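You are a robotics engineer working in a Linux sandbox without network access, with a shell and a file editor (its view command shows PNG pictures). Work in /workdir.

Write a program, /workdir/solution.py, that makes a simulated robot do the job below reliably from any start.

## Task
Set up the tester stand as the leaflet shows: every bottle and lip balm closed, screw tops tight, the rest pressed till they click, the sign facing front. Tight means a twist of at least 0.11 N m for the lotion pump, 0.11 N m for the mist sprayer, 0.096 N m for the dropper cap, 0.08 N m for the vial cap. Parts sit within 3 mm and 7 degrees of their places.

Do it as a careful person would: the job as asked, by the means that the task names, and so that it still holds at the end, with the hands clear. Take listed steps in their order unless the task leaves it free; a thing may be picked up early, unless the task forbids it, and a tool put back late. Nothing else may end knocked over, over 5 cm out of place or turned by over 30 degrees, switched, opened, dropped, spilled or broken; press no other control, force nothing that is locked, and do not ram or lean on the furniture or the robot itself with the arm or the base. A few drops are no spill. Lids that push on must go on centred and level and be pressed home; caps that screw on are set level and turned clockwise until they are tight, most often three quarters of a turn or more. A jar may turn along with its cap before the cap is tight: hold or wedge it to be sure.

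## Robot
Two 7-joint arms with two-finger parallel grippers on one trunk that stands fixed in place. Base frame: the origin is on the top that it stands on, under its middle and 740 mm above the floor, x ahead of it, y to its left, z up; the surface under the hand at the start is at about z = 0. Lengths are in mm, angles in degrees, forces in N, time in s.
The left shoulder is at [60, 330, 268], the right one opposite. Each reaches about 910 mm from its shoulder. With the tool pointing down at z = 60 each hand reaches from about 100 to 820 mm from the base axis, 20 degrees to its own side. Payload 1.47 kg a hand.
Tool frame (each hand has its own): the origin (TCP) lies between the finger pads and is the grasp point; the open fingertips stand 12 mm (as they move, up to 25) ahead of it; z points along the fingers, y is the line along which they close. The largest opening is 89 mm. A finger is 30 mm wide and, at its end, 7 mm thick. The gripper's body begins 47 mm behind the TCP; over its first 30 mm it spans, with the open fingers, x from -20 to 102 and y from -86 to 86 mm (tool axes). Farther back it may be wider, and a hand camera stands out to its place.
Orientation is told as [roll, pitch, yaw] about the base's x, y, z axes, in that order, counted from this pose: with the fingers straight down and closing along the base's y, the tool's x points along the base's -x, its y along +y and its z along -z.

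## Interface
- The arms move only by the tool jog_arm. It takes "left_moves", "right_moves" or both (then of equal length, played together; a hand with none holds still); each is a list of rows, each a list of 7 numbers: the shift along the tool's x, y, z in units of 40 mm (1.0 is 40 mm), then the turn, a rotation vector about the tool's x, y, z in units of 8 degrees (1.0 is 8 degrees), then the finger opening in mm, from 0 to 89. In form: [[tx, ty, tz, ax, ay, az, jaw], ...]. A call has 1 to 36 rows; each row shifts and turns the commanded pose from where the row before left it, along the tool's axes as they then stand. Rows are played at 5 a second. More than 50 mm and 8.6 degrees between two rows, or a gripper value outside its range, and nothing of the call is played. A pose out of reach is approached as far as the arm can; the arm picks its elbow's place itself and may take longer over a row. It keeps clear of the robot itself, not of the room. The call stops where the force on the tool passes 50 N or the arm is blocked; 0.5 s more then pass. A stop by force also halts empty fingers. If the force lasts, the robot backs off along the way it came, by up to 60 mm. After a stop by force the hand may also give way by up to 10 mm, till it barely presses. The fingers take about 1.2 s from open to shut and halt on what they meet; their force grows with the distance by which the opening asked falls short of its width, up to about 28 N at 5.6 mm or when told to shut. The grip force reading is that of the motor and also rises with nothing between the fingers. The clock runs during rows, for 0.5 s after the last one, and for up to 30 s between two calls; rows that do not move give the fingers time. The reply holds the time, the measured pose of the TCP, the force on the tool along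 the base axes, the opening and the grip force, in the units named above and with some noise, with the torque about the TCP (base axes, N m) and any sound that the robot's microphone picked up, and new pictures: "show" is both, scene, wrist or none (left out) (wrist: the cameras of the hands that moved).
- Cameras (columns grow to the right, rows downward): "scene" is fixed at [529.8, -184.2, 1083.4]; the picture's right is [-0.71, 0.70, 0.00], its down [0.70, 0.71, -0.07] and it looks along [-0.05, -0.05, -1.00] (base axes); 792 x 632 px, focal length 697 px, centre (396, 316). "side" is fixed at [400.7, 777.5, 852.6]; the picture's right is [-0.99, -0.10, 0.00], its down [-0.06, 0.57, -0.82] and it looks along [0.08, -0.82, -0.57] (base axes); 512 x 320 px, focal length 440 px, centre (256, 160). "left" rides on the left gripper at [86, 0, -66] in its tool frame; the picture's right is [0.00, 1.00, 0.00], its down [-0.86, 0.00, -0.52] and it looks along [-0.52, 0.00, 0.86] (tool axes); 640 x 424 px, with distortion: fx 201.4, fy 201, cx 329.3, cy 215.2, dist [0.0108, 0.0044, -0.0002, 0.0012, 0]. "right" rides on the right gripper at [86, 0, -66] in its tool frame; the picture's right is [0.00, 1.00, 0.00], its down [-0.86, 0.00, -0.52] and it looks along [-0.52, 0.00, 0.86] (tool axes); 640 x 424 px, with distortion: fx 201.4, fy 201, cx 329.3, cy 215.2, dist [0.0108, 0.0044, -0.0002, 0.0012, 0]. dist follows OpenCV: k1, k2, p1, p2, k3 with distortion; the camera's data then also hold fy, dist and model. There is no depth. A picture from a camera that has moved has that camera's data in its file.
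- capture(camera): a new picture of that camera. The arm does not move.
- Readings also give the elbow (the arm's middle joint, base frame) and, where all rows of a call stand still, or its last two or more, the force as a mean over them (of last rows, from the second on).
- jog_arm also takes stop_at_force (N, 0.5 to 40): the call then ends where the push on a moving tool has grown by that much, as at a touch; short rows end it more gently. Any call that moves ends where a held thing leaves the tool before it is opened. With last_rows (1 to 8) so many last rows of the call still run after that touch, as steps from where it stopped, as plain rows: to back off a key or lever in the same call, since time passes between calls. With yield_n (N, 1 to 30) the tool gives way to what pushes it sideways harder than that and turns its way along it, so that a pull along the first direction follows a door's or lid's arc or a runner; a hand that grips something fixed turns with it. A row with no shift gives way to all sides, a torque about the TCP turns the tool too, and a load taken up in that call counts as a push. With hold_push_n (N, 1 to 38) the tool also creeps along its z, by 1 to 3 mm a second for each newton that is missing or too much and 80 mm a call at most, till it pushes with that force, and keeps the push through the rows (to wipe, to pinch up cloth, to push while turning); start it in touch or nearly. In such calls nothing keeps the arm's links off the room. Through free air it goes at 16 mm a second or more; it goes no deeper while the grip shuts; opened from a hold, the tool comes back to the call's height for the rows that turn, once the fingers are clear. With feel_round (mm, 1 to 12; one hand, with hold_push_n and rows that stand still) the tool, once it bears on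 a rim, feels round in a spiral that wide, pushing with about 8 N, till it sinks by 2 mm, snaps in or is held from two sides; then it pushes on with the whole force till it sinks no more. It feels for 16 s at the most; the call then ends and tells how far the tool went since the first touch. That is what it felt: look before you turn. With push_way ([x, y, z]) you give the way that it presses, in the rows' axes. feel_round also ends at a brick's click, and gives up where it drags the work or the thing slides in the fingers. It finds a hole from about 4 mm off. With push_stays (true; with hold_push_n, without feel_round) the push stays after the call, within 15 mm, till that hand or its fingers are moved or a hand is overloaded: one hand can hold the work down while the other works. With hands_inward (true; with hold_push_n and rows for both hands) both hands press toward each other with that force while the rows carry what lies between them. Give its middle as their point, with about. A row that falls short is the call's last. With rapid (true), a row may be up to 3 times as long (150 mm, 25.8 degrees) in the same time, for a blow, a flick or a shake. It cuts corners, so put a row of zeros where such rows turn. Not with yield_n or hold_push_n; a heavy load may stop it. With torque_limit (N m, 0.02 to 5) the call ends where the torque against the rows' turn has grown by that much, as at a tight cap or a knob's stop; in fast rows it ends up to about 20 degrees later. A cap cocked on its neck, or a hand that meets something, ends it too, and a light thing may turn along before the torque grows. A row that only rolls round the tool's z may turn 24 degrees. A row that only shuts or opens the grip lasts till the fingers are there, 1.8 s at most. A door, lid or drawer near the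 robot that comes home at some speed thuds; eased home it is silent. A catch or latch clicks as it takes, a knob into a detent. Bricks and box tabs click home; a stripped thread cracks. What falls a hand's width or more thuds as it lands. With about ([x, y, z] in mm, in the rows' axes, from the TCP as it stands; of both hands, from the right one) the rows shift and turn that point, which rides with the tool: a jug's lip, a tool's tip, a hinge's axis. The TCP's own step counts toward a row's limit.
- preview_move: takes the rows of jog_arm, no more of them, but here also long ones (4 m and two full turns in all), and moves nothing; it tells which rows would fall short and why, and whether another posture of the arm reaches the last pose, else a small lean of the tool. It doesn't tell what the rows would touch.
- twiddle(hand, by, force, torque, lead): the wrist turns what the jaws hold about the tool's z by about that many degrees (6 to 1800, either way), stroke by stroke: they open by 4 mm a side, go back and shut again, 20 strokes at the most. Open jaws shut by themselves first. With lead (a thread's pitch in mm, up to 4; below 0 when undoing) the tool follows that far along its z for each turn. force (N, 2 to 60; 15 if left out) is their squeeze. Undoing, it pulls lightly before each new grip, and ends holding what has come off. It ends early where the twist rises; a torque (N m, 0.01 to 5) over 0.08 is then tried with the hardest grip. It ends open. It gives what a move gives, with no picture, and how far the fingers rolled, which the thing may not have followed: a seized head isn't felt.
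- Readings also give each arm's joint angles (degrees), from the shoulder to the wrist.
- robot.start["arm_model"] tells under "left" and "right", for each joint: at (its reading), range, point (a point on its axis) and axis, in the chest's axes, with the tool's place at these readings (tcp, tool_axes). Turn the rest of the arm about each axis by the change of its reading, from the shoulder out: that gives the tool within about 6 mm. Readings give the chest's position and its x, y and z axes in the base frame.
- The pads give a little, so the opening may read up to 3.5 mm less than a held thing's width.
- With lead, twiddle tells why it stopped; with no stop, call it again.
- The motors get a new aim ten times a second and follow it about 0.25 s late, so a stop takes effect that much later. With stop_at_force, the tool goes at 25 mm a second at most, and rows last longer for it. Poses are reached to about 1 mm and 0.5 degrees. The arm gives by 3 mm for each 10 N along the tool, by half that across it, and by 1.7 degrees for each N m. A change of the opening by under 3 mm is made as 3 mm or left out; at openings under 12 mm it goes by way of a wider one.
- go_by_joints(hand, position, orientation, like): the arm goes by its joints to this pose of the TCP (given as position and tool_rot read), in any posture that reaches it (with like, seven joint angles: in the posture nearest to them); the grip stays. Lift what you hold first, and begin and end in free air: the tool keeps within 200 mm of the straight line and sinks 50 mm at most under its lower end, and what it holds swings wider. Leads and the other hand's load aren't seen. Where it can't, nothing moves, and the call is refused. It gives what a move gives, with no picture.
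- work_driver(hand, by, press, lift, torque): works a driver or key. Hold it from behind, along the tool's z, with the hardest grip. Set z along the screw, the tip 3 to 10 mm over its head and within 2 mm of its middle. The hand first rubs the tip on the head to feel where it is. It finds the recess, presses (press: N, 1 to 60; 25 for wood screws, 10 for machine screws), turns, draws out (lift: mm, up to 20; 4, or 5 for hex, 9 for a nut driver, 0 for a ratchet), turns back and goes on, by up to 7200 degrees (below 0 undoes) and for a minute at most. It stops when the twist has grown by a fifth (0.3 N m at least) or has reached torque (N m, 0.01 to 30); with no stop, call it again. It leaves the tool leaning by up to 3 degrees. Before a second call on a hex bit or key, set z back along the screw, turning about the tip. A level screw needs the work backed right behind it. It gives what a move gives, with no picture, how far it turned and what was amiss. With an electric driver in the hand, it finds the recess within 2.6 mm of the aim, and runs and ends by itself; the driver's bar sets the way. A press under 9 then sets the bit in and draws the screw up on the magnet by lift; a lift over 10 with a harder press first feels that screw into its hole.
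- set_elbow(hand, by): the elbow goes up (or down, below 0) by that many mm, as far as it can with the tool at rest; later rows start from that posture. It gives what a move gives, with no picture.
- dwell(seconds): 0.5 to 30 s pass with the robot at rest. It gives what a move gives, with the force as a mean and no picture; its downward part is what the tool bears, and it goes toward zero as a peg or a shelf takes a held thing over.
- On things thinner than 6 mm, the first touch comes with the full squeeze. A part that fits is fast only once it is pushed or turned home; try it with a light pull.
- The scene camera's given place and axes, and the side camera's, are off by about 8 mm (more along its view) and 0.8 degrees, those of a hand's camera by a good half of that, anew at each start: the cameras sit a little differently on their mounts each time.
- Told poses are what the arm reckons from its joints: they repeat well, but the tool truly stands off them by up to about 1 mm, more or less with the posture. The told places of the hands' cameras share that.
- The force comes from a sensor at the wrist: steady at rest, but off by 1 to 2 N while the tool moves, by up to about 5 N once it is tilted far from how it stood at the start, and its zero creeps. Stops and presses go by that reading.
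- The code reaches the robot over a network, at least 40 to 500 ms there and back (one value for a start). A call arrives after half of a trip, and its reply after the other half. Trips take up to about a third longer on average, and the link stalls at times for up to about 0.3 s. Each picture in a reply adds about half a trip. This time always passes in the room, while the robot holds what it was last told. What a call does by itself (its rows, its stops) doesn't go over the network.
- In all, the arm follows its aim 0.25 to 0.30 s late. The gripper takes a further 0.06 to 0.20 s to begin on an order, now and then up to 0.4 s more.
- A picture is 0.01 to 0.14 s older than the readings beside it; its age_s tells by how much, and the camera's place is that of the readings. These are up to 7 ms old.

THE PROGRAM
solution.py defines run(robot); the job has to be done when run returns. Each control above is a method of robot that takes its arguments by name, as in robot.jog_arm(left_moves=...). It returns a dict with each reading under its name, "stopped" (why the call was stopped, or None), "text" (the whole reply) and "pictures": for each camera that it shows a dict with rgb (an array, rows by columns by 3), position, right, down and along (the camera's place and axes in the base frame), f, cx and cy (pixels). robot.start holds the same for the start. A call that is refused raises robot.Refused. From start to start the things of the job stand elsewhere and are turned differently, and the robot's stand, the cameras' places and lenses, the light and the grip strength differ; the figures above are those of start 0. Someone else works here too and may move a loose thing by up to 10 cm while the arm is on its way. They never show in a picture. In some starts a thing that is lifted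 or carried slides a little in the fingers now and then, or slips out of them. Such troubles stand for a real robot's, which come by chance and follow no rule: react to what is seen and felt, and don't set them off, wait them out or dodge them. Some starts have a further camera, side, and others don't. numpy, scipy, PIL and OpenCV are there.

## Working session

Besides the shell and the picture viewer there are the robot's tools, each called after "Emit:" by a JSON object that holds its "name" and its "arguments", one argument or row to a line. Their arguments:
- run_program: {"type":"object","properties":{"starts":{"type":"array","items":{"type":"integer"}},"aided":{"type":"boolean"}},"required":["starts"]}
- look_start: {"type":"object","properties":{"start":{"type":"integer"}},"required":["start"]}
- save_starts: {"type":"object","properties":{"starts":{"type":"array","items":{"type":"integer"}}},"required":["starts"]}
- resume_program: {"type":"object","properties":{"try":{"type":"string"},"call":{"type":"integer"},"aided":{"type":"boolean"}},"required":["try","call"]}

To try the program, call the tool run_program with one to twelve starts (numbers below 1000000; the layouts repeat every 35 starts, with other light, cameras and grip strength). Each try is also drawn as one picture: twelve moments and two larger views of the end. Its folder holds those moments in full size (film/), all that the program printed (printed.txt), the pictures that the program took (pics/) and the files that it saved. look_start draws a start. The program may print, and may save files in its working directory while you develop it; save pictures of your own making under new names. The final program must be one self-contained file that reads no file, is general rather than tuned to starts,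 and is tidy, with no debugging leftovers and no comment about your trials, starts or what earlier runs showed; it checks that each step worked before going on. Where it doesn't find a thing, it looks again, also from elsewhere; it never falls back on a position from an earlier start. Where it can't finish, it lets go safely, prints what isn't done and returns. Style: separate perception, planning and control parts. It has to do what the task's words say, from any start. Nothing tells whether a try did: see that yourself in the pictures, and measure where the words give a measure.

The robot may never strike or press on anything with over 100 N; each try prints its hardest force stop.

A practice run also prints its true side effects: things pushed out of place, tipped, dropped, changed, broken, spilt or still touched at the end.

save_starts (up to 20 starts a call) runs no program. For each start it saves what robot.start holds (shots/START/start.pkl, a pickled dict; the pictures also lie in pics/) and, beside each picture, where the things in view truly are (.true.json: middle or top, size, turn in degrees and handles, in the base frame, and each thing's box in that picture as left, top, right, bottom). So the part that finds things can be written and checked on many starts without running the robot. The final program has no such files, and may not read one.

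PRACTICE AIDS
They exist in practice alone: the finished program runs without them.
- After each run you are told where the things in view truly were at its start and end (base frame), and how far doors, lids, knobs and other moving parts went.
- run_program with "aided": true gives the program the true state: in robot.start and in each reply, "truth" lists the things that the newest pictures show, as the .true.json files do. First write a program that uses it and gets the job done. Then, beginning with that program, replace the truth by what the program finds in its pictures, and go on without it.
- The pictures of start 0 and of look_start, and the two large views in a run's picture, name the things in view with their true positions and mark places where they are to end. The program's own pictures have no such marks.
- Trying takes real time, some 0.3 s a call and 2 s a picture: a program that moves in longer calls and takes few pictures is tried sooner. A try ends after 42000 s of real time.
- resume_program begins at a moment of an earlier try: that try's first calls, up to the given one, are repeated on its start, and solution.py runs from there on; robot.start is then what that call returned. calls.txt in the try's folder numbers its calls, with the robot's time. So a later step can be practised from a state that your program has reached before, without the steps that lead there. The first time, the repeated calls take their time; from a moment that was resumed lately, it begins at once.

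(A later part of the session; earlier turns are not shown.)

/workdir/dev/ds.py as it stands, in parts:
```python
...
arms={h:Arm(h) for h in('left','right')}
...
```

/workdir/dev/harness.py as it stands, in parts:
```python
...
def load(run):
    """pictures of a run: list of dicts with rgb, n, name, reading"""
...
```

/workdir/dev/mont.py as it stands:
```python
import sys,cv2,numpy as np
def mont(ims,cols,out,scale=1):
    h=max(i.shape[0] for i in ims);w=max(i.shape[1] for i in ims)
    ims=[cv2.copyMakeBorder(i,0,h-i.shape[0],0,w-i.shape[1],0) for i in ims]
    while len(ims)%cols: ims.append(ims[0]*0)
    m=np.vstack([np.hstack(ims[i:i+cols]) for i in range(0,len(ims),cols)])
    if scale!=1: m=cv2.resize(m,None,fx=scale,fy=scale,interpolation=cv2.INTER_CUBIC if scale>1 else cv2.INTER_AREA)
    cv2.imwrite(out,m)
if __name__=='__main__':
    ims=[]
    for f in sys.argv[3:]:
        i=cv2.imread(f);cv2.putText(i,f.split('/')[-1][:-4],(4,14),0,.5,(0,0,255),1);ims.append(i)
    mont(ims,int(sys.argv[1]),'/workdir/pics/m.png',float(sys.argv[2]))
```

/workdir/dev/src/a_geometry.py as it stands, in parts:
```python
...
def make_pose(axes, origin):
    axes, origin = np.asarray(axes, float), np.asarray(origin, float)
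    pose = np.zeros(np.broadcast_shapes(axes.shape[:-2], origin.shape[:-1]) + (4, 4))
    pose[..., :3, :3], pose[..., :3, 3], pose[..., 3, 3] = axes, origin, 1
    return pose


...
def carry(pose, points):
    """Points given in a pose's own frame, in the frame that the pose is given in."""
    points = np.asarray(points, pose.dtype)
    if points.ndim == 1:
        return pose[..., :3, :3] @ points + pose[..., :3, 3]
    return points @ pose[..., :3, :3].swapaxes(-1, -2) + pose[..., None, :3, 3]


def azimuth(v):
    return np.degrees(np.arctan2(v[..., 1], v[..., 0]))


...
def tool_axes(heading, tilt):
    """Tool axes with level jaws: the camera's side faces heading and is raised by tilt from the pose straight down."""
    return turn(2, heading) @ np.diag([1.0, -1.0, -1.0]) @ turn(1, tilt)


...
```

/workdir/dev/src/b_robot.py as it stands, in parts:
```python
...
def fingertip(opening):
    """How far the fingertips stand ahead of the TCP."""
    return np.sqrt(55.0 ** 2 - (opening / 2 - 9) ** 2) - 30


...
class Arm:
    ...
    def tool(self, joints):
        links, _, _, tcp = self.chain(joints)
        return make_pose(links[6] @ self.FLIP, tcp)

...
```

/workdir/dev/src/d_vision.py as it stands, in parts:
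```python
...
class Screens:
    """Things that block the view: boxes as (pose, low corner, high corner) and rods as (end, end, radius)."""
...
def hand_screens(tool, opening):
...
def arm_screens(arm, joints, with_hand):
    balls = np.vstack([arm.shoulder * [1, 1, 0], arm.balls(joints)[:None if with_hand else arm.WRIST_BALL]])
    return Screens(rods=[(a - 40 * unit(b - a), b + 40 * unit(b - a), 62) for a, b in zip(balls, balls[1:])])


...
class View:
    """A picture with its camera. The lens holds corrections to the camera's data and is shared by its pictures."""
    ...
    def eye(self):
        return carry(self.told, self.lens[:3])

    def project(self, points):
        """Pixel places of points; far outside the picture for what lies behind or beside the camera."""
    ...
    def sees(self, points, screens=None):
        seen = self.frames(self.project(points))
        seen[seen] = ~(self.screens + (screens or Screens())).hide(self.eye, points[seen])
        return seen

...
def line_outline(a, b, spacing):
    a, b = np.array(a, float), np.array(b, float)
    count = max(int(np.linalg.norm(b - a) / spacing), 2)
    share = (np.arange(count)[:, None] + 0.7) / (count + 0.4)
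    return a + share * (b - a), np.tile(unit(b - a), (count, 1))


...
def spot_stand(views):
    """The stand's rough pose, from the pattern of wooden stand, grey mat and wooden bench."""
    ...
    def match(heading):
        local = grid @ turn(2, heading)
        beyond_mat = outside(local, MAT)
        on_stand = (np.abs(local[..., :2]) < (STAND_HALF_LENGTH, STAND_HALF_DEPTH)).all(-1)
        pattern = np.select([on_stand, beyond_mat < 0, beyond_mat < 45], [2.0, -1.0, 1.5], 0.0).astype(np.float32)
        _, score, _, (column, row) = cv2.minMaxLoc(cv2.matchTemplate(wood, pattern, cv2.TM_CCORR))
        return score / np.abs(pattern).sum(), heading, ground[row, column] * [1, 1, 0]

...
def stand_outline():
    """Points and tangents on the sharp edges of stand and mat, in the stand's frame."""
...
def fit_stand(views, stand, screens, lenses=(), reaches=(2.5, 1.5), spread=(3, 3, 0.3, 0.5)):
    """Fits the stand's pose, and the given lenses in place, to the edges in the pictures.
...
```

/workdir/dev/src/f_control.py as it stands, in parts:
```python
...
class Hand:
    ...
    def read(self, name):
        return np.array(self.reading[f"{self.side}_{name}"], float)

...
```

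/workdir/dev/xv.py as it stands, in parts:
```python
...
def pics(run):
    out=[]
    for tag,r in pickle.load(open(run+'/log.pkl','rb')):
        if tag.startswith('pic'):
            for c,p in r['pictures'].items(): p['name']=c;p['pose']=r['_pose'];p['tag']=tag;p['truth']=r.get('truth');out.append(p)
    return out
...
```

Emit:
{"name": "run_program", "arguments": {
  "starts": [0]
}}

```text
start 0: the program ran to its end; ended at 1574 s after 1039 calls; force stops 0; side effects: testers sign is still touched; picture: runs/023_start0/film.png
truly, at the start (base frame, mm): lotion bottle middle [591.0, -527.0, 53.0], turned 135.0 degrees; mist bottle middle [640.0, -576.0, 48.0], turned 135.0 degrees; serum bottle middle [683.0, -618.0, 40.0], turned 135.0 degrees; scent vial middle [615.0, -215.0, 40.0], turned 170.0 degrees; lip balm tube middle [682.0, -350.0, 38.0], turned 8.0 degrees; lip balm tube middle [753.0, -531.0, 38.0], turned -63.0 degrees; lip balm tube middle [737.0, -584.0, 38.0], turned -96.0 degrees; lip balm tube middle [627.0, -259.0, 38.0], turned -117.0 degrees; header sign middle [432.0, -417.0, 63.0], turned 135.0 degrees; lotion pump middle [358.0, -106.0, 22.0], turned -116.0 degrees; wide clear cover middle [436.0, -153.0, 22.0], turned 108.0 degrees; mist sprayer middle [274.0, -218.0, 60.0], turned 135.0 degrees; slim clear cover middle [156.0, -156.0, 11.0], turned -116.0 degrees; dropper cap middle [350.0, -261.0, 20.0], turned -123.0 degrees; roller insert middle [279.0, -16.0, 8.0], turned -61.0 degrees; vial cap middle [339.0, -51.0, 19.0], turned 75.0 degrees
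truly, at the end (base frame, mm): lotion bottle middle [569.0, -410.0, 79.0], turned 135.0 degrees; mist bottle middle [522.0, -361.0, 74.0], turned 126.0 degrees; serum bottle middle [476.0, -315.0, 66.0], turned 166.0 degrees; scent vial middle [435.0, -274.0, 66.0], turned 150.0 degrees; lip balm tube middle [611.0, -365.0, 46.0], turned -2.0 degrees; lip balm tube middle [568.0, -322.0, 46.0], turned -22.0 degrees; lip balm tube middle [526.0, -280.0, 46.0], turned -47.0 degrees; lip balm tube middle [483.0, -237.0, 46.0], turned -87.0 degrees; header sign middle [447.0, -352.0, 116.0], turned 135.0 degrees; lotion pump middle [509.0, -125.0, 22.0], turned -1.0 degrees; wide clear cover middle [436.0, -153.0, 22.0], turned 108.0 degrees; mist sprayer middle [274.0, -217.0, 60.0], turned 131.0 degrees; slim clear cover middle [156.0, -156.0, 11.0], turned -116.0 degrees; dropper cap middle [367.0, -271.0, 20.0], turned -33.0 degrees; roller insert middle [435.0, -274.0, 101.0], turned 118.0 degrees; vial cap middle [308.0, -161.0, 19.0], turned -69.0 degrees
solution.py:2067: UserWarning: Gimbal lock detected. Setting third angle to zero since it is not possible to uniquely determine all angles.
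  self.travel(hand, stroke.joints)
cap has shifted too far in the fingers.
Trouble: the yellow cap has shifted too far in the fingers.
Trouble: the yellow cap has shifted too far in the fingers.
Trouble: the green cap has shifted too far in the fingers.
Trouble: the green cap has shifted too far in the fingers.
Trouble: the green cap has shifted too far in the fingers.
Trouble: the green cap has shifted too far in the fingers.
Trouble: the purple cap has shifted too far in the fingers.
Trouble: the purple cap has shifted too far in the fingers.
Trouble: the purple cap has shifted too far in the fingers.
Trouble: the purple cap has shifted too far in the fingers.
Traceback (most recent call last):
CPU 182 WALL 2185 calls 1039
```

```bash
cd /workdir/runs/023_start0; grep -v '^#' out.txt | cut -c1-210 | head -150; grep -c ' pic ' out.txt
```

```text
SURVEY 0.8440029433406917 set() {'sign': [0.0, 120.0, 106.0, 0], 'lotion bottle': [-190.0, 85.0, 66.0, 1], 'lotion pump': [280.0, -71.0, 22.0, 91], 'slim cover': [381.0, 130.0, 13.0, 87], 'dropper cap': [166.0,
STEP lotion bottle
LOCATE lotion bottle set() [-189.6   84.9   65.5] [-0.2  0.2 -0.3] [-0.0, 0.0, 1.0]
PLAN lotion bottle 2.9 [ 0.  -0.1 68.9] (-295, 0, 58, np.float64(1.7)) (-295, 0, 58, np.float64(1.2))
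SIGHT lotion bottle 0.93 0.93 n190 d0.72 [-0.6  0.6  0.2]
SIGHT lotion bottle 0.74 0.64 n281 d0.41 [ 0.4 -0.1  0. ]
HOLD 0.64 n270 d0.43 [-2.  -0.3  0.5] 0.9
HOLD 0.74 n538 d0.32 [-0.4 -0.   1.3] 1.5
STAND 0.71 [-0.4  0.8 -0.3]
INSERT lotion bottle [0. 0. 0.] gap -0.9 foot 32.8
SEATED lotion bottle 0.90 n146 d0.77 [-0.4 -1.5  0.3] [-92.8  17.7  34.3]
STEP mist bottle
LOCATE mist bottle set() [-260.6   84.9   57.3] [ 0.4  0.  -0.8] [0.0, 0.0, 1.0]
PLAN mist bottle 2.9 [-0.2  0.1 61.4] (-115, 0, 52, np.float64(1.3)) (-125, 0, 52, np.float64(1.7))
SIGHT mist bottle 0.89 0.88 n171 d0.77 [ 0.3 -0.4 -0.3]
SIGHT mist bottle 0.78 0.80 n246 d0.43 [-0.4 -0.2  0.4]
HOLD 0.81 n227 d0.42 [-0.3  0.6  0.3] 0.7
HOLD 0.73 n490 d0.36 [-0.6  0.4  0.7] 0.5
STAND 0.70 [ 0.2 -0.8 -0. ]
INSERT mist bottle [0. 0. 0.] gap 13.7 foot 47.4
INSERT mist bottle [0.9 0.  0. ] gap 15.7 foot 49.4
INSERT mist bottle [0.5 0.8 0. ] gap 14.3 foot 48.0
INSERT mist bottle [-0.4  0.8  0. ] gap 14.1 foot 47.8
INSERT mist bottle [-0.9  0.   0. ] gap 13.7 foot 47.4
INSERT mist bottle [-0.5 -0.8  0. ] gap 13.7 foot 47.4
INSERT mist bottle [ 0.5 -0.8  0. ] gap 14.8 foot 48.5
INSERT mist bottle [1.8 0.  0. ] gap 15.4 foot 49.1
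INSERT mist bottle [1.4 1.2 0. ] gap 15.3 foot 49.0
INSERT mist bottle [0.3 1.8 0. ] gap 14.3 foot 48.0
INSERT mist bottle [-0.9  1.6  0. ] gap 13.9 foot 47.6
INSERT mist bottle [-1.7  0.6  0. ] gap 13.4 foot 47.1
INSERT mist bottle [-1.7 -0.6  0. ] gap 12.3 foot 46.0
INSERT mist bottle [-0.9 -1.6  0. ] gap -0.6 foot 33.1
SEATED mist bottle 0.84 n130 d0.79 [ 0.  -0.3 -0.1] [-24.2  16.6  33.9]
STEP serum bottle
LOCATE serum bottle set() [-319.7   84.6   43.1] [ 0.1  0.8 -0.5] [-0.0, 0.0, 1.0]
PLAN serum bottle 3.7 [-0.1  0.1 49.3] (-75, 0, 46, np.float64(1.6)) (-45, 0, 46, np.float64(2.1))
SIGHT serum bottle 0.78 0.80 n155 d0.82 [-0.3 -2.5 -0.2]
SIGHT serum bottle 0.68 0.60 n207 d0.56 [-0.3 -0.1 -0.2]
HOLD 0.74 n190 d0.48 [ 1.2  0.5 -0.1] 0.3
HOLD 0.67 n377 d0.45 [ 0.4 -0.3 -0.7] 0.7
STAND 0.83 [0.4 0.5 0.1]
INSERT serum bottle [0. 0. 0.] gap 13.5 foot 47.3
INSERT serum bottle [0.9 0.  0. ] gap 13.9 foot 47.7
INSERT serum bottle [0.5 0.8 0. ] gap 15.8 foot 49.6
INSERT serum bottle [-0.4  0.8  0. ] gap 14.2 foot 48.0
INSERT serum bottle [-0.9  0.   0. ] gap 15.1 foot 48.9
INSERT serum bottle [-0.5 -0.8  0. ] gap 13.9 foot 47.7
INSERT serum bottle [ 0.5 -0.8  0. ] gap 13.7 foot 47.5
INSERT serum bottle [1.8 0.  0. ] gap 15.2 foot 49.0
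INSERT serum bottle [1.4 1.2 0. ] gap 16.0 foot 49.8
INSERT serum bottle [0.3 1.8 0. ] gap 15.8 foot 49.6
INSERT serum bottle [-0.9  1.6  0. ] gap 16.0 foot 49.8
INSERT serum bottle [-1.7  0.6  0. ] gap 14.4 foot 48.2
INSERT serum bottle [-1.7 -0.6  0. ] gap 14.7 foot 48.5
INSERT serum bottle [-0.9 -1.6  0. ] gap 13.8 foot 47.7
INSERT serum bottle [ 0.3 -1.8  0. ] gap 0.0 foot 33.8
SEATED serum bottle 0.79 n117 d0.82 [ 0.6 -0.2 -0. ] [39.4 16.1 34. ]
STEP scent vial
LOCATE scent vial set() [  12.3 -153.4   46.8] [-0.6  0.3 -0.9] [-0.01, 0.0, 1.0]
PLAN scent vial 2.8 [ 0.   0.3 52. ] (-55, 0, 39, np.float64(1.1)) (-75, 0, 39, np.float64(1.6))
SIGHT scent vial 0.69 0.69 n147 d0.85 [-0.4 -1.1 -0.1]
SIGHT scent vial 0.59 0.57 n194 d0.59 [-0.4 -0.  -0.4]
HOLD 0.55 n176 d0.60 [-1.1  0.1  0. ] 0.5
HOLD 0.71 n388 d0.58 [ 0.3  0.4 -0.1] 0.2
STAND 0.70 [ 0.3 -0.3  0.1]
INSERT scent vial [0. 0. 0.] gap 13.7 foot 47.6
INSERT scent vial [0.9 0.  0. ] gap 14.5 foot 48.3
INSERT scent vial [0.5 0.8 0. ] gap 15.0 foot 48.8
INSERT scent vial [-0.4  0.8  0. ] gap 14.5 foot 48.3
INSERT scent vial [-0.9  0.   0. ] gap 13.1 foot 46.9
INSERT scent vial [-0.5 -0.8  0. ] gap 13.6 foot 47.5
INSERT scent vial [ 0.5 -0.8  0. ] gap 13.6 foot 47.4
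INSERT scent vial [1.8 0.  0. ] gap 14.8 foot 48.6
INSERT scent vial [1.4 1.2 0. ] gap 15.3 foot 49.1
INSERT scent vial [0.3 1.8 0. ] gap 15.2 foot 49.1
INSERT scent vial [-0.9  1.6  0. ] gap 14.8 foot 48.7
INSERT scent vial [-1.7  0.6  0. ] gap 14.0 foot 47.8
INSERT scent vial [-1.7 -0.6  0. ] gap 13.2 foot 47.1
INSERT scent vial [-0.9 -1.6  0. ] gap -0.8 foot 33.0
SEATED scent vial 0.72 n113 d0.86 [-0.3  0.6  0. ] [98.7 16.2 34. ]
STEP lotion pump
LOCATE lotion pump set() [273.5 -72.9  21.2] [ 6.4 -3.5 -0.6] [0.46, 0.89, 0.02]
PLAN lotion pump 5.3 [-80.    0.   20.3] (-72, 1, 39, np.float64(4.6)) (-45, 0, 45, np.float64(0.4))
SIGHT lotion pump 0.86 0.87 n273 d0.90 [-0.3 -1.4 -2.1]
SIGHT lotion pump 0.71 0.58 n310 d0.67 [-0.2 -0.1  0.3]
HOLD 0.79 n296 d0.74 [-2.9  0.9  3.8] 2.4
LOCATE lotion pump set() [ 153.9 -153.2   21.7] [-1.1  3.8  2.8] [0.01, 1.0, -0.02]
PLAN lotion pump 5.4 [-83.3   0.   33.7] (-45, -11, 45, np.float64(0.4)) (-225, 80, 45, np.float64(2.1))
SIGHT lotion pump 0.87 0.87 n279 d0.91 [ 0.1 -1.8 -2.7]
SIGHT lotion pump 0.76 0.70 n304 d0.63 [0.1 0.4 0.7]
HOLD 0.85 n285 d0.68 [-2.3  0.6 -0.3] 0.2
Trouble: the right arm finds no free way.
STEP lotion pump
LOCATE lotion pump set() [ 156.9 -154.6   21.1] [-0.4  3.5  0.6] [0.01, 1.0, 0.01]
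PLAN lotion pump 7.1 [-84.2  -0.   27. ] (-45, -5, 45, np.float64(1.1)) (-225, 85, 45, np.float64(3.3))
SIGHT lotion pump 0.86 0.86 n273 d0.91 [ 0.  -1.6 -2.4]
SIGHT lotion pump 0.54 0.28 n303 d0.70 [-0.1 -0.2 -0.2]
Trouble: the lotion pump is no longer where it was.
STEP lotion pump
LOCATE lotion pump set() [ 158.8 -155.2   22.1] [-0.9  3.5  3.4] [0.01, 1.0, 0.01]
PLAN lotion pump 6.4 [-84.2  -0.   27. ] (-45, -4, 45, np.float64(0.4)) (-225, 85, 45, np.float64(3.3))
SIGHT lotion pump 0.85 0.86 n273 d1.15 [ 0.6 -2.4 -2. ]
SIGHT lotion pump 0.80 0.77 n305 d0.62 [ 0.  -0.2  0.4]
HOLD 0.70 n282 d0.66 [-1.9  0.8 -1.8] 1.4
HOLD 0.64 n564 d0.53 [-1.3  0.1  0.9] 0.4
SEATED lotion bottle 0.87 n161 d0.79 [ 0.6 -0.5 -0. ] [-92.5  17.9  34.2]
Trouble: the lotion pump has shifted too far in the fingers.
STEP lotion pump
LOCATE lotion pump set() [ 161.5 -157.9   21.8] [-0.6  4.3  2.5] [0.01, 1.0, -0.01]
PLAN lotion pump 6.4 [-84.2   0.   27. ] (-45, -5, 45, np.float64(0.4)) (-225, 85, 45, np.float64(3.2))
SIGHT lotion pump 0.84 0.85 n273 d1.02 [ 0.2 -1.2 -2.2]
SIGHT lotion pump 0.78 0.72 n305 d0.63 [-0.   0.2  0.7]
HOLD 0.74 n285 d0.66 [-1.9  0.3 -0.6] 0.6
HOLD 0.68 n582 d0.54 [-1.3  0.4  1.3] 0.4
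SEATED lotion bottle 0.79 n187 d0.75 [-0.3  0.6 -0.2] [-91.8  17.6  34. ]
Trouble: the lotion pump has shifted too far in the fingers.
STEP mist sprayer
LOCATE mist sprayer {'dropper cap'} [252.5  89.6  77.2] [ 0.1  0.5 -0.1] [0.0, -0.0, 1.0]
PLAN mist sprayer 5.5 [36.9 -0.1 77.2] (-95, -25, 42, np.float64(2.0)) (-35, -25, 42, np.float64(1.7))
SIGHT mist sprayer 0.57 0.60 n166 d0.90 [-0.3 -0.5 -0.4]
SIGHT mist sprayer 0.60 0.56 n236 d0.32 [-1.  -1.  -0.7]
HOLD 0.75 n318 d0.56 [ 3.6  0.9 -2.4] 6.3
HOLD 0.76 n623 d0.38 [-1.9 -0.7  1.1] 1.7
SEATED mist bottle 0.86 n268 d0.45 [ 0.9 -0.1  0.2] [-24.5  16.6  33.9]
Trouble: the mist sprayer has shifted too far in the fingers.
STEP mist sprayer
LOCATE mist sprayer set() [252.3  89.3  76.7] [  0.6   0.5 -25.1] [0.0, -0.0, 1.0]
PLAN mist sprayer 5.4 [36.8 -0.1 77.3] (-95, -25, 42, np.float64(1.9)) (-35, -25, 42, np.float64(1.7))
SIGHT mist sprayer 0.57 0.57 n166 d0.90 [-0.1 -0.8 -0.3]
SIGHT mist sprayer 0.61 0.58 n236 d0.36 [-0.7 -0.6 -0.1]
HOLD 0.74 n313 d0.59 [ 3.7  0.8 -2.8] 6.7
HOLD 0.74 n620 d0.36 [-1.3 -0.5  1.2] 1.2
SEATED mist bottle 0.86 n260 d0.49 [ 0.2 -0.9 -0.6] [-25.3  17.1  33.2]
Trouble: the mist sprayer has shifted too far in the fingers.
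STEP mist sprayer
LOCATE mist sprayer {'dropper cap'} [253.2  89.9  76.8] [  0.4   1.  -22.3] [-0.0, -0.0, 1.0]
PLAN mist sprayer 5.4 [37.  -0.  77.2] (-95, -25, 42, np.float64(1.9)) (-35, -25, 42, np.float64(1.7))
SIGHT mist sprayer 0.57 0.56 n165 d0.90 [-0.4 -0.4 -0.4]
SIGHT mist sprayer 0.58 0.52 n236 d0.33 [-0.9 -0.8 -0.2]
HOLD 0.61 n312 d0.57 [ 0.3  1.1 -0.1] 0.7
HOLD 0.59 n612 d0.45 [-1.6 -0.9  0.8] 0.6
SEATED mist bottle 0.88 n251 d0.51 [-0.4  0.7  0.3] [-24.5  17.   33.5]
Trouble: the mist sprayer has shifted too far in the fingers.
STEP mist sprayer
LOCATE mist sprayer {'dropper cap'} [252.2  91.1  77.3] [ 0.4 -0.4 -9.3] [-0.0, 0.0, 1.0]
PLAN mist sprayer 5.4 [-36.9  -0.   77.2] (-285, 25, 42, np.float64(1.8)) (-225, 25, 42, np.float64(1.7))
SIGHT mist sprayer 0.72 0.72 n138 d0.80 [-0.   0.4 -0.1]
SIGHT mist sprayer 0.67 0.77 n201 d0.70 [ 0.7  0.8 -0.4]
HOLD 0.74 n229 d0.48 [-1.1 -0.7 -0.4] 1.0
282
```

```bash
cd /workdir/runs/023_start0; grep -v '^#' out.txt | cut -c1-170 | sed -n '151,$p' | grep -v -e '^SIGHT' -e 'STEP' | awk '/^INSERT/{n++; last=$0; next} {if(n){print n" x "last; n=0}; print}' | head -120; tail -25 out.txt | cut -c1-200
```

```text
HOLD 0.73 n478 d0.65 [-0.4  0.8  1. ] 0.5
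SEATED mist bottle 0.95 n168 d0.74 [-0.6  0.7 -0.1] [-23.6  16.9  33.5]
Trouble: the mist sprayer has shifted too far in the fingers.
LOCATE dropper cap {'mist sprayer', 'pink cap'} [147.8  71.7  19.6] [0.  0.5 0.5] [-0.55, -0.83, 0.04]
Trouble: the dropper cap cannot be taken where it is.
LOCATE dropper cap {'mist sprayer', 'pink cap'} [147.9  71.   21.5] [0.5 0.5 1.9] [-0.54, -0.84, 0.06]
Trouble: the dropper cap cannot be taken where it is.
LOCATE dropper cap {'mist sprayer'} [147.9  71.5  20.4] [-0.4 -0.3 -1.1] [-0.56, -0.82, 0.07]
Trouble: the dropper cap cannot be taken where it is.
LOCATE dropper cap {'mist sprayer'} [147.6  71.4  19.1] [ 0.3 -0.1 -1.3] [-0.55, -0.83, 0.03]
Trouble: the dropper cap cannot be taken where it is.
LOCATE roller insert {'mist sprayer'} [393.  -56.9   7.5] [ 0.1 -0.4 -0.2] [0.19, 0.98, 0.03]
PLAN roller insert 9.2 [-24.    0.   20.5] (-56, 2, 33, np.float64(1.1)) (-195, 90, 33, np.float64(3.5))
Trouble: the roller insert is no longer where it was.
LOCATE roller insert {'mist sprayer'} [393.3 -57.4   7.8] [-1.3  1.4  0.6] [0.14, 0.99, 0.05]
PLAN roller insert 9.2 [-24.    0.   20.5] (-53, 3, 33, np.float64(1.1)) (-195, 90, 33, np.float64(3.6))
HOLD 0.82 n38 d0.77 [-0.7  0.2 -0.2] 0.3
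HOLD 0.85 n78 d1.33 [0.2 0.3 0.7] 0.4
SEATED scent vial 0.66 n182 d0.82 [-0.3 -0.   0. ] [98.9 16.4 34. ]
1 x INSERT roller insert [0. 0. 0.] gap -0.7 foot 91.1
SEATED roller insert 0.84 n77 d0.85 [-0.2 -0.5  0. ] [98.7 16.9 91.8]
SEATED roller insert 0.68 n92 d0.87 [-0.8  1.3  0.1] [100.1  16.6  91.9]
PRESS roller insert first -0.5 last -1.6 top 111.1 1
LOCATE vial cap {'mist sprayer'} [323.  -72.7  18.4] [-1.9 -4.5 -0.5] [0.2, 0.88, 0.43]
PLAN vial cap 5.1 [17.9  0.  28.2] (-238, 4, 39, np.float64(1.2)) (-35, -60, 39, np.float64(2.3))
HOLD 0.26 n121 d0.51 [-0.2  0.2 -0.1] 0.3
HOLD 0.69 n242 d0.78 [-1.7  0.   3.4] 5.4
SEATED roller insert 0.35 n317 d0.41 [0.  0.3 0.6] [100.4  16.3  90.2]
Trouble: the vial cap has shifted too far in the fingers.
LOCATE vial cap {'mist sprayer'} [321.4 -70.4  19.2] [-0.3 -2.4 -0. ] [0.27, 0.9, 0.34]
PLAN vial cap 4.9 [-17.9   0.   28.2] (-62, -10, 39, np.float64(1.1)) (-205, 60, 39, np.float64(2.0))
HOLD 0.77 n95 d1.49 [1.3 0.8 6.8] 9.5
Trouble: the right arm was stopped on its way (stopped (right hand): the held thing left the tool; the commanded pose is now the measured one).
Putting back: the vial cap slipped out of the fingers.
LOCATE vial cap set() [268.9  24.   18.2] [ 0.9  0.9 -1.9] [-0.89, -0.29, 0.35]
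Trouble: the vial cap cannot be taken where it is.
LOCATE vial cap set() [269.1  25.   19.5] [-0.8 -0.6  1.4] [-0.87, -0.36, 0.35]
Trouble: the vial cap cannot be taken where it is.
LOCATE pink tube set() [-130.  -102.2   43.8] [-1.4 -1.  -0.7] [0.0, 0.0, 1.0]
PLAN pink tube 2.5 [-0.1 -0.  49. ] (-85, 0, 35, np.float64(1.3)) (-95, 0, 35, np.float64(1.3))
HOLD 0.82 n111 d0.61 [0.5 0.3 0.2] 0.6
HOLD 0.70 n233 d0.95 [ 0.6 -0.2 -0.4] 0.3
STAND 0.75 [-0.6  0.2 -0. ]
1 x INSERT pink tube [0. 0. 0.] gap -0.0 foot 15.8
SEATED pink tube 0.81 n72 d0.85 [ 0.2  0.2 -0.1] [-90.  -43.9  15.9]
LOCATE yellow tube set() [-307.9  -27.2   44.1] [ 0.5  0.7 -0.2] [-0.0, -0.0, 1.0]
PLAN yellow tube 4.0 [-3.  -0.1 48.9] (-135, 5, 35, np.float64(1.8)) (-95, 5, 35, np.float64(1.9))
HOLD 0.79 n107 d0.60 [-0.2  0.4 -0. ] 0.6
HOLD 0.78 n213 d1.02 [-0.  -0.2 -0.5] 0.2
STAND 0.77 [-0.2 -0.   0. ]
1 x INSERT yellow tube [0. 0. 0.] gap -0.0 foot 15.8
SEATED yellow tube 0.86 n76 d0.83 [ 0.8 -0.2 -0. ] [-30.7 -44.   16. ]
LOCATE green tube set() [-334.3   21.7   43.8] [ 0.6  0.2 -0.4] [-0.0, 0.0, 1.0]
PLAN green tube 4.4 [-3.1  0.1 48.9] (-135, 5, 35, np.float64(2.1)) (-85, 5, 35, np.float64(2.1))
HOLD 0.72 n128 d0.60 [-0.7  0.7 -0.1] 0.7
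HOLD 0.74 n253 d1.00 [-0.4 -0.3  0.5] 0.3
STAND 0.78 [ 0.4 -0.  -0. ]
1 x INSERT green tube [0. 0. 0.] gap -0.9 foot 14.9
SEATED green tube 0.79 n80 d0.84 [ 0.2  0.5 -0.1] [ 30.2 -44.1  15.9]
LOCATE purple tube set() [ -26.7 -129.2   44.2] [-0.2 -1.1 -0.3] [-0.0, -0.0, 1.0]
PLAN purple tube 2.5 [ 0.1 -0.  49. ] (-135, 0, 35, np.float64(0.9)) (-105, 0, 35, np.float64(1.7))
HOLD 0.84 n106 d0.63 [-1.   0.9  0. ] 1.2
HOLD 0.81 n244 d1.00 [-0.   0.5  0.4] 0.6
STAND 0.75 [-0.2 -0.5  0.1]
14 x INSERT purple tube [-0.9 -1.6  0. ] gap -0.9 foot 15.0
SEATED purple tube 0.79 n82 d0.85 [-0.3  0.8 -0.1] [ 90.7 -43.9  15.9]
LOCATE pink cap set() [329.6 171.2   8.6] [ 1.1 -0.1 -1.6] [-0.0, -0.0, 1.0]
PLAN pink cap 10.8 [16.5  0.  28.3] (-75, -30, 35, np.float64(4.8)) (-15, -30, 35, np.float64(2.2))
HOLD 0.73 n81 d0.85 [ 0.4  0.8 -0.1] 0.8
HOLD 0.84 n148 d0.91 [ 2.8 -0.6 -4.5] 0.4
SEATED pink tube 0.70 n237 d0.53 [0.1 0.3 0.1] [-89.4 -44.8  16. ]
Trouble: the pink cap has shifted too far in the fingers.
LOCATE pink cap {'mist sprayer'} [329.2 174.6   8.7] [-3.1 -3.1 -3.2] [-0.0, -0.0, 1.0]
PLAN pink cap 10.0 [17.2 -0.  27.9] (-85, -35, 35, np.float64(3.9)) (-15, -35, 35, np.float64(2.1))
Trouble: the fingers closed to 0 mm where the pink cap should be.
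LOCATE pink cap set() [334.4 230.2   9.1] [-43.5 -34.5  -0.4] [0.0, 0.0, 1.0]
PLAN pink cap 25.7 [12.  -0.  29.8] (-75, -30, 35, np.float64(17.1)) (-135, -30, 35, np.float64(3.2))
Trouble: the right arm finds no free way.
LOCATE pink cap set() [333.7 226.4   8.9] [ 3.2  2.2 -0.2] [-0.0, -0.0, 1.0]
PLAN pink cap 24.4 [10.5  0.  29.8] (-75, -30, 35, np.float64(15.2)) (-35, -30, 35, np.float64(3.2))
Trouble: the right arm finds no free way.
LOCATE yellow cap set() [ 267.9 -107.8   18. ] [-0.8 -0.5  0.3] [-0.0, 0.0, 1.0]
PLAN yellow cap 4.5 [-0.  0. 28.] (-45, 0, 35, np.float64(1.2)) (-75, 0, 35, np.float64(1.3))
HOLD 0.92 n51 d1.36 [ 2.8  0.1 -1.7] 6.7
HOLD 0.82 n102 d0.90 [ 0.6 -0.1 -0.9] 0.3
SEATED yellow tube 0.70 n179 d0.68 [-0.2  0.5 -0.1] [-29.6 -44.5  15.9]
Trouble: the yellow cap has shifted too far in the fingers.
LOCATE yellow cap set() [ 266.3 -104.6   18. ] [-0.4 -3.3 -2.9] [-0.0, 0.0, 1.0]
PLAN yellow cap 3.6 [-0. -0. 28.] (45, 0, 35, np.float64(0.8)) (45, 0, 35, np.float64(0.9))
HOLD 0.60 n53 d0.67 [-0.5 -0.1 -0.2] 0.9
HOLD 0.67 n102 d1.04 [ 0.7 -0.1 -0.5] 1.4
SEATED yellow tube 0.65 n170 d0.73 [-0.7  0.3  0.1] [-28.9 -44.2  16. ]
Trouble: the yellow cap has shifted too far in the fingers.
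LOCATE yellow cap set() [ 265.8 -103.6   18. ] [-0.9 -0.3 -0.5] [-0.0, 0.0, 1.0]
PLAN yellow cap 4.0 [ 0.  0. 28.] (-65, 0, 35, np.float64(1.3)) (-135, 0, 35, np.float64(0.8))
HOLD 0.83 n54 d1.59 [ 1.3  0.7 -2.3] 8.0
HOLD 0.64 n140 d1.02 [ 0.7  0.7 -0.1] 0.3
SEATED yellow tube 0.84 n181 d0.74 [ 0.6 -0.7  0.3] [-29.9 -44.1  16.3]
Trouble: the yellow cap has shifted too far in the fingers.
LOCATE yellow cap set() [ 264.5 -103.1   17.2] [-0.7 -1.1 -2.4] [-0.0, -0.0, 1.0]
PLAN yellow cap 4.6 [ 0.  0. 28.] (-65, 0, 35, np.float64(1.3)) (-105, 0, 35, np.float64(1.3))
HOLD 0.82 n51 d1.73 [ 1.1  0.5 -2.6] 9.0
HOLD 0.63 n143 d0.92 [ 1.2  0.4 -1.1] 0.4
SEATED yellow tube 0.76 n190 d0.72 [0.  0.2 0.3] [-29.8 -44.3  16.5]
Trouble: the yellow cap has shifted too far in the fingers.
LOCATE green cap set() [199.4 134.3  16.8] [ 1.6  0.3 -0.7] [0.0, -0.0, 1.0]
PLAN green cap 10.7 [-17.8  -0.   27.4] (-35, 40, 35, np.float64(4.9)) (-75, 40, 35, np.float64(1.7))
HOLD 0.83 n69 d0.48 [-0.5 -0.1 -0.5] 0.5
HOLD 0.86 n142 d0.95 [ 0.8  0.1 -1. ] 1.1
SEATED green tube 0.75 n178 d0.64 [ 0.1 -0.2 -0.3] [ 30.2 -44.5  15.5]
Trouble: the green cap has shifted too far in the fingers.
LOCATE green cap set() [200.1 133.5  17. ] [ 0.   0.5 -0.8] [-0.0, 0.0, 1.0]
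PLAN green cap 10.8 [-17.8  -0.   27.4] (-35, 40, 35, np.float64(4.9)) (-75, 40, 35, np.float64(1.7))
HOLD 0.82 n62 d0.48 [-0.3  0.2 -0.3] 1.0
HOLD 0.96 n140 d0.91 [ 0.4  0.1 -1. ] 1.9
SEATED green tube 0.77 n176 d0.64 [-0.5 -0.1 -0.1] [ 30.5 -44.1  15.4]
Trouble: the green cap has shifted too far in the fingers.
LOCATE green cap set() [200.1 132.6  17. ] [-0.4  1.1 -1.4] [0.0, -0.0, 1.0]
PLAN green cap 13.8 [-17.8  -0.   27.4] (-35, 40, 35, np.float64(7.9)) (-75, 40, 35, np.float64(1.7))
HOLD 0.85 n60 d0.49 [-0.6  0.4 -0.6] 0.4
    _run(r)
    ~~~~^^^
  File "solution.py", line 2542, in run
    job.carry_out()
    ~~~~~~~~~~~~~^^
  File "solution.py", line 2535, in carry_out
    self.do_step(name)
    ~~~~~~~~~~~~^^^^^^
  File "solution.py", line 2525, in do_step
    self.fetch_and_set(name)
    ~~~~~~~~~~~~~~~~~~^^^^^^
  File "solution.py", line 2500, in fetch_and_set
    return self.skills.set_in_place(hand, transfer.place)
           ~~~~~~~~~~~~~~~~~~~~~~~~^^^^^^^^^^^^^^^^^^^^^^
  File "solution.py", line 2367, in set_in_place
    self.insert(hand, low)
    ~~~~~~~~~~~^^^^^^^^^^^
  File "solution.py", line 2340, in insert
    depth, slack = entry_depth(kind), max(0.45 * engagement(kind), 2.5)
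                                                 ~~~~~~~~~~^^^^^^
  File "solution.py", line 1775, in engagement
    return min(entry_depth(kind) - next(z for z, radius in kind.profile if radius > 5), 12.0)
                                   ~~~~^^^^^^^^^^^^^^^^^^^^^^^^^^^^^^^^^^^^^^^^^^^^^^^
StopIteration
CPU 182 WALL 2185 calls 1039
```

View /workdir/runs/023_start0/film.png

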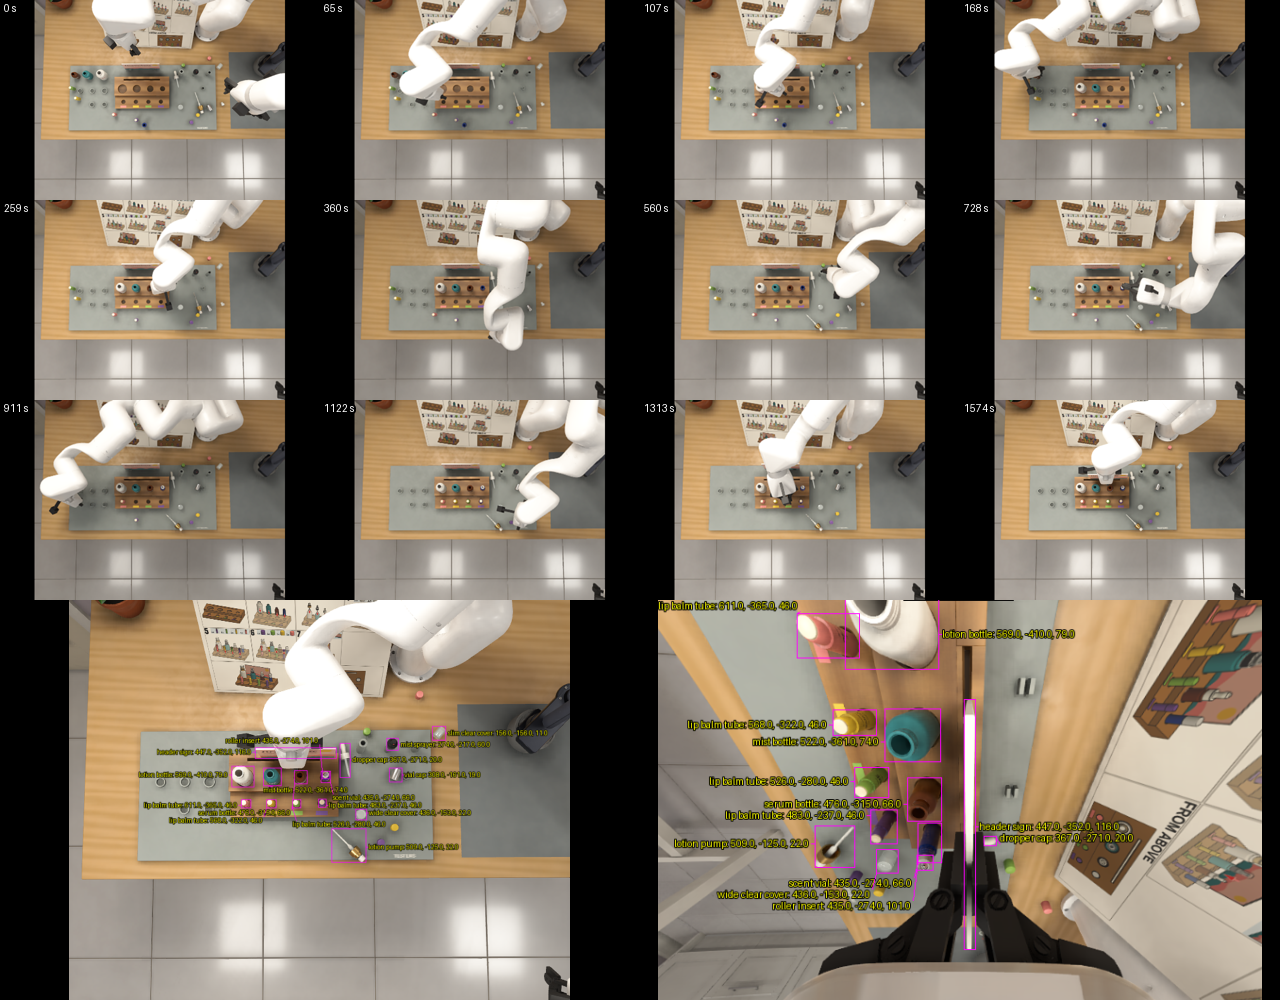

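```bash
cd /workdir/dev; cat > rl.py <<'EOF'
"""Development only: views of a full run, with the log."""
from harness import *
from i_job import *
from mont import mont
from ds import draw,arms
def toolof(r,h='right'): return make_pose(Rotation.from_euler("xyz",r[h+'_tool_rot'],degrees=True).as_matrix()@tool_axes(180.,0.),r[h+'_position'])
class Run:
    def __init__(s,run,keep=None):
        import glob
        s.dir=sorted(glob.glob(f'/workdir/runs/{run}*'))[0];s.lens={c:np.zeros(10) for c in('left','right','scene','side')};s.P={}
        fh=open(s.dir+'/pics.pkl','rb');files=sorted(glob.glob(s.dir+'/pics/*.png'),key=lambda x:int(x.split('/')[-1].split('_')[0]));by={};s.states={}
        for x in files: by.setdefault(x.split('_')[-1][:-4],[]).append(x)
        while True:
            try: e=pickle.load(fh)
            except EOFError: break
            if e[0]=='pic' and by.get(e[2]):
                _,n,c,p,r=e;p.update(n=n,name=c,reading=r,file=by[c].pop(0))
                if n: s.P[n]=p
            if e[0]=='state': s.states[e[1]]=e[2]
        s.log=open(s.dir+'/out.txt').read().split('\n');s.ns=sorted(s.P)
    def view(s,n):
        p=dict(s.P[n]);p['rgb']=cv2.imread(p['file'])[:,:,::-1].copy();r=p['reading'];sc=Screens();name=p['name']
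        for h,a in arms.items():
            sc+=arm_screens(a,np.array(r[h+'_joint angles']),h!=name)
            if h==name: sc+=hand_screens(toolof(r,h),r[h+'_grip_width'])
        v=View(p,s.lens[name],sc);v.n=n;v.name=name;v.reading=r
        if name in arms: v.tool=toolof(r,name);v.width=r[name+'_grip_width']
        return v
    def before(s,word,count=1):
        """[(log line, picture numbers just before it)]"""
        out=[];pics=[]
        for l in s.log:
            m=re.match(r'#(\d+) pic',l)
            if m: pics.append(int(m.group(1)))
            elif l.startswith(word): out.append((l,pics[-count:]))
        return out
EOF
cat > cal1.py <<'EOF'
from rl import *
R=Run('023');sv=R.before('SURVEY',8)[0][1];V=[R.view(n) for n in sv]
st=spot_stand(V);st,sh=fit_stand(V,st,Screens(),[R.lens['left'],R.lens['right']],(10,7,5,3,2,1.5),(15,15,.3,2))
np.set_printoptions(precision=2)
print('survey',st[:3,3],azimuth(st[:3,0]),sh,R.lens['right'])
W=[R.view(n) for n in R.ns[8:75] if R.P[n]['name']=='right']
def per(W,st):
    o=[]
    for v in W:
        if v.sees(carry(st,stand_outline()[0])).sum()<250: continue
        s2,sh=fit_stand([v],st,Screens(),(),(3,2,1.5),(3,3,3,1));o.append(np.r_[s2[:3,3]-st[:3,3],azimuth(s2[:3,0])-azimuth(st[:3,0]),sh,v.n,azimuth(v.tool[:3,0]),np.degrees(np.arcsin(v.tool[2,0])),v.eye[2]])
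    return np.array(o)
o=per(W,st);print(o[:,:5].mean(0),o[:,:5].std(0))
st2,sh=fit_stand(V+W,st,Screens(),[R.lens['left'],R.lens['right']],(3,2,1.5,1.5),(15,15,.3,2))
print('all',st2[:3,3],azimuth(st2[:3,0]),sh,R.lens['right'])
o=per(W,st2);print(o[:,:5].mean(0),o[:,:5].std(0));print(o[::2])
pickle.dump((st2,R.lens),open('/tmp/cal023.pkl','wb'))
EOF
time python cal1.py
```

```text
survey [ 516.01 -333.22   -0.02] 134.96973202515176 0.8425110132158591 [ 1.02 -2.43 -6.63 -0.11 -0.05  0.07 -0.51  0.57  0.8  -0.09]
[ 0.14  0.55 -0.45 -0.01  0.75] [0.48 0.7  0.53 0.11 0.05]
all [ 515.92 -332.8    -0.39] 135.01406052241109 0.7400834594396295 [-0.09 -3.77 -6.69  0.01 -0.22  0.03 -0.22 -0.72 -1.07 -0.09]
[ 0.06  0.11 -0.02 -0.04  0.79] [0.4  0.47 0.32 0.08 0.05]
[[  -0.16    0.72   -0.38   -0.09    0.81   20.   -105.     -5.1   217.36]
 [  -0.02    0.28    0.13   -0.01    0.78   29.   -159.6    -0.2   175.55]
 [  -0.14    0.05   -0.23    0.03    0.81   37.   -159.7     0.6   258.04]
 [  -0.06   -0.02    0.17    0.01    0.84   45.   -160.     -0.8   284.38]
 [   0.13   -0.27    0.2     0.      0.79   52.     19.8     0.1   241.38]
 [   0.93   -0.21    0.31   -0.05    0.77   59.     20.2    -0.4   239.23]
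 [  -0.2    -0.19    0.23   -0.03    0.74   64.     10.4    -0.6   191.5 ]
 [   0.55    1.      0.31   -0.27    0.72   98.   -119.9    -5.    205.47]
 [  -0.21    0.1     0.03   -0.04    0.77  115.     90.1    -0.4   193.83]
 [  -0.49    0.06   -0.35    0.04    0.82  151.     90.2    54.9   233.44]
 [   0.15   -0.64    0.74   -0.06    0.86  157.     80.     -0.2   215.65]
 [   0.39   -0.03    0.55   -0.06    0.79  164.     80.1    -0.2   214.76]
 [   0.05   -0.27   -0.01   -0.05    0.76  169.     60.2     0.5   183.83]
 [   0.32   -0.76   -0.13   -0.09    0.75  205.     59.9    -5.    146.08]
 [   0.27   -1.01   -0.4    -0.04    0.84  214.     63.3    -3.    156.01]
 [   0.22   -0.29    0.06   -0.08    0.82  227.     90.    -11.1   115.12]
 [  -0.81    0.52   -0.34   -0.14    0.79  317.    100.2   -31.4   219.24]]
real	0m5.217s
user	0m6.326s
sys	0m0.192s
```

```bash
cd /workdir/dev; cat > v9.py <<'EOF'
from rl import *
R=Run('023');st,L=pickle.load(open('/tmp/cal023.pkl','rb'))
for c in L: R.lens[c][:]=L[c]
ims=[]
for n in (R.ns[6],R.before('SIGHT')[0][1][0],R.before('HOLD')[7][1][0]):
    v=R.view(n);w=v.width;tip=fingertip(w);print(n,w)
    e=[line_outline((x,s*w/2,tip-40),(x,s*w/2,tip),1)[0] for x in(-16,16) for s in(-1,1)]+[line_outline((-16,s*y,tip),(16,s*y,tip),1)[0] for s in(-1,1) for y in(w/2,w/2+7)]+[line_outline((16,s*(w/2+7),tip-40),(16,s*(w/2+7),tip),1)[0] for s in(-1,1)]
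    c=v.project(carry(v.tool,np.array([0,0,0.])));im=cv2.resize(v.rgb[:,:,::-1],None,fx=4,fy=4,interpolation=cv2.INTER_CUBIC)
    im=(255*(im/255)**.6).astype(np.uint8)
    for u in (v.project(carry(v.tool,np.vstack(e)))+.5)*4-.5: im[int(u[1]),int(u[0])]=(0,0,255)
    ims.append(im[int(c[1]-60)*4:int(c[1]+50)*4,int(c[0]-150)*4:int(c[0]+150)*4])
mont(ims,1,'/workdir/pics/m.png')
EOF
python v9.py
```

```text
16 88.9
27 58.0
169 20.8
```

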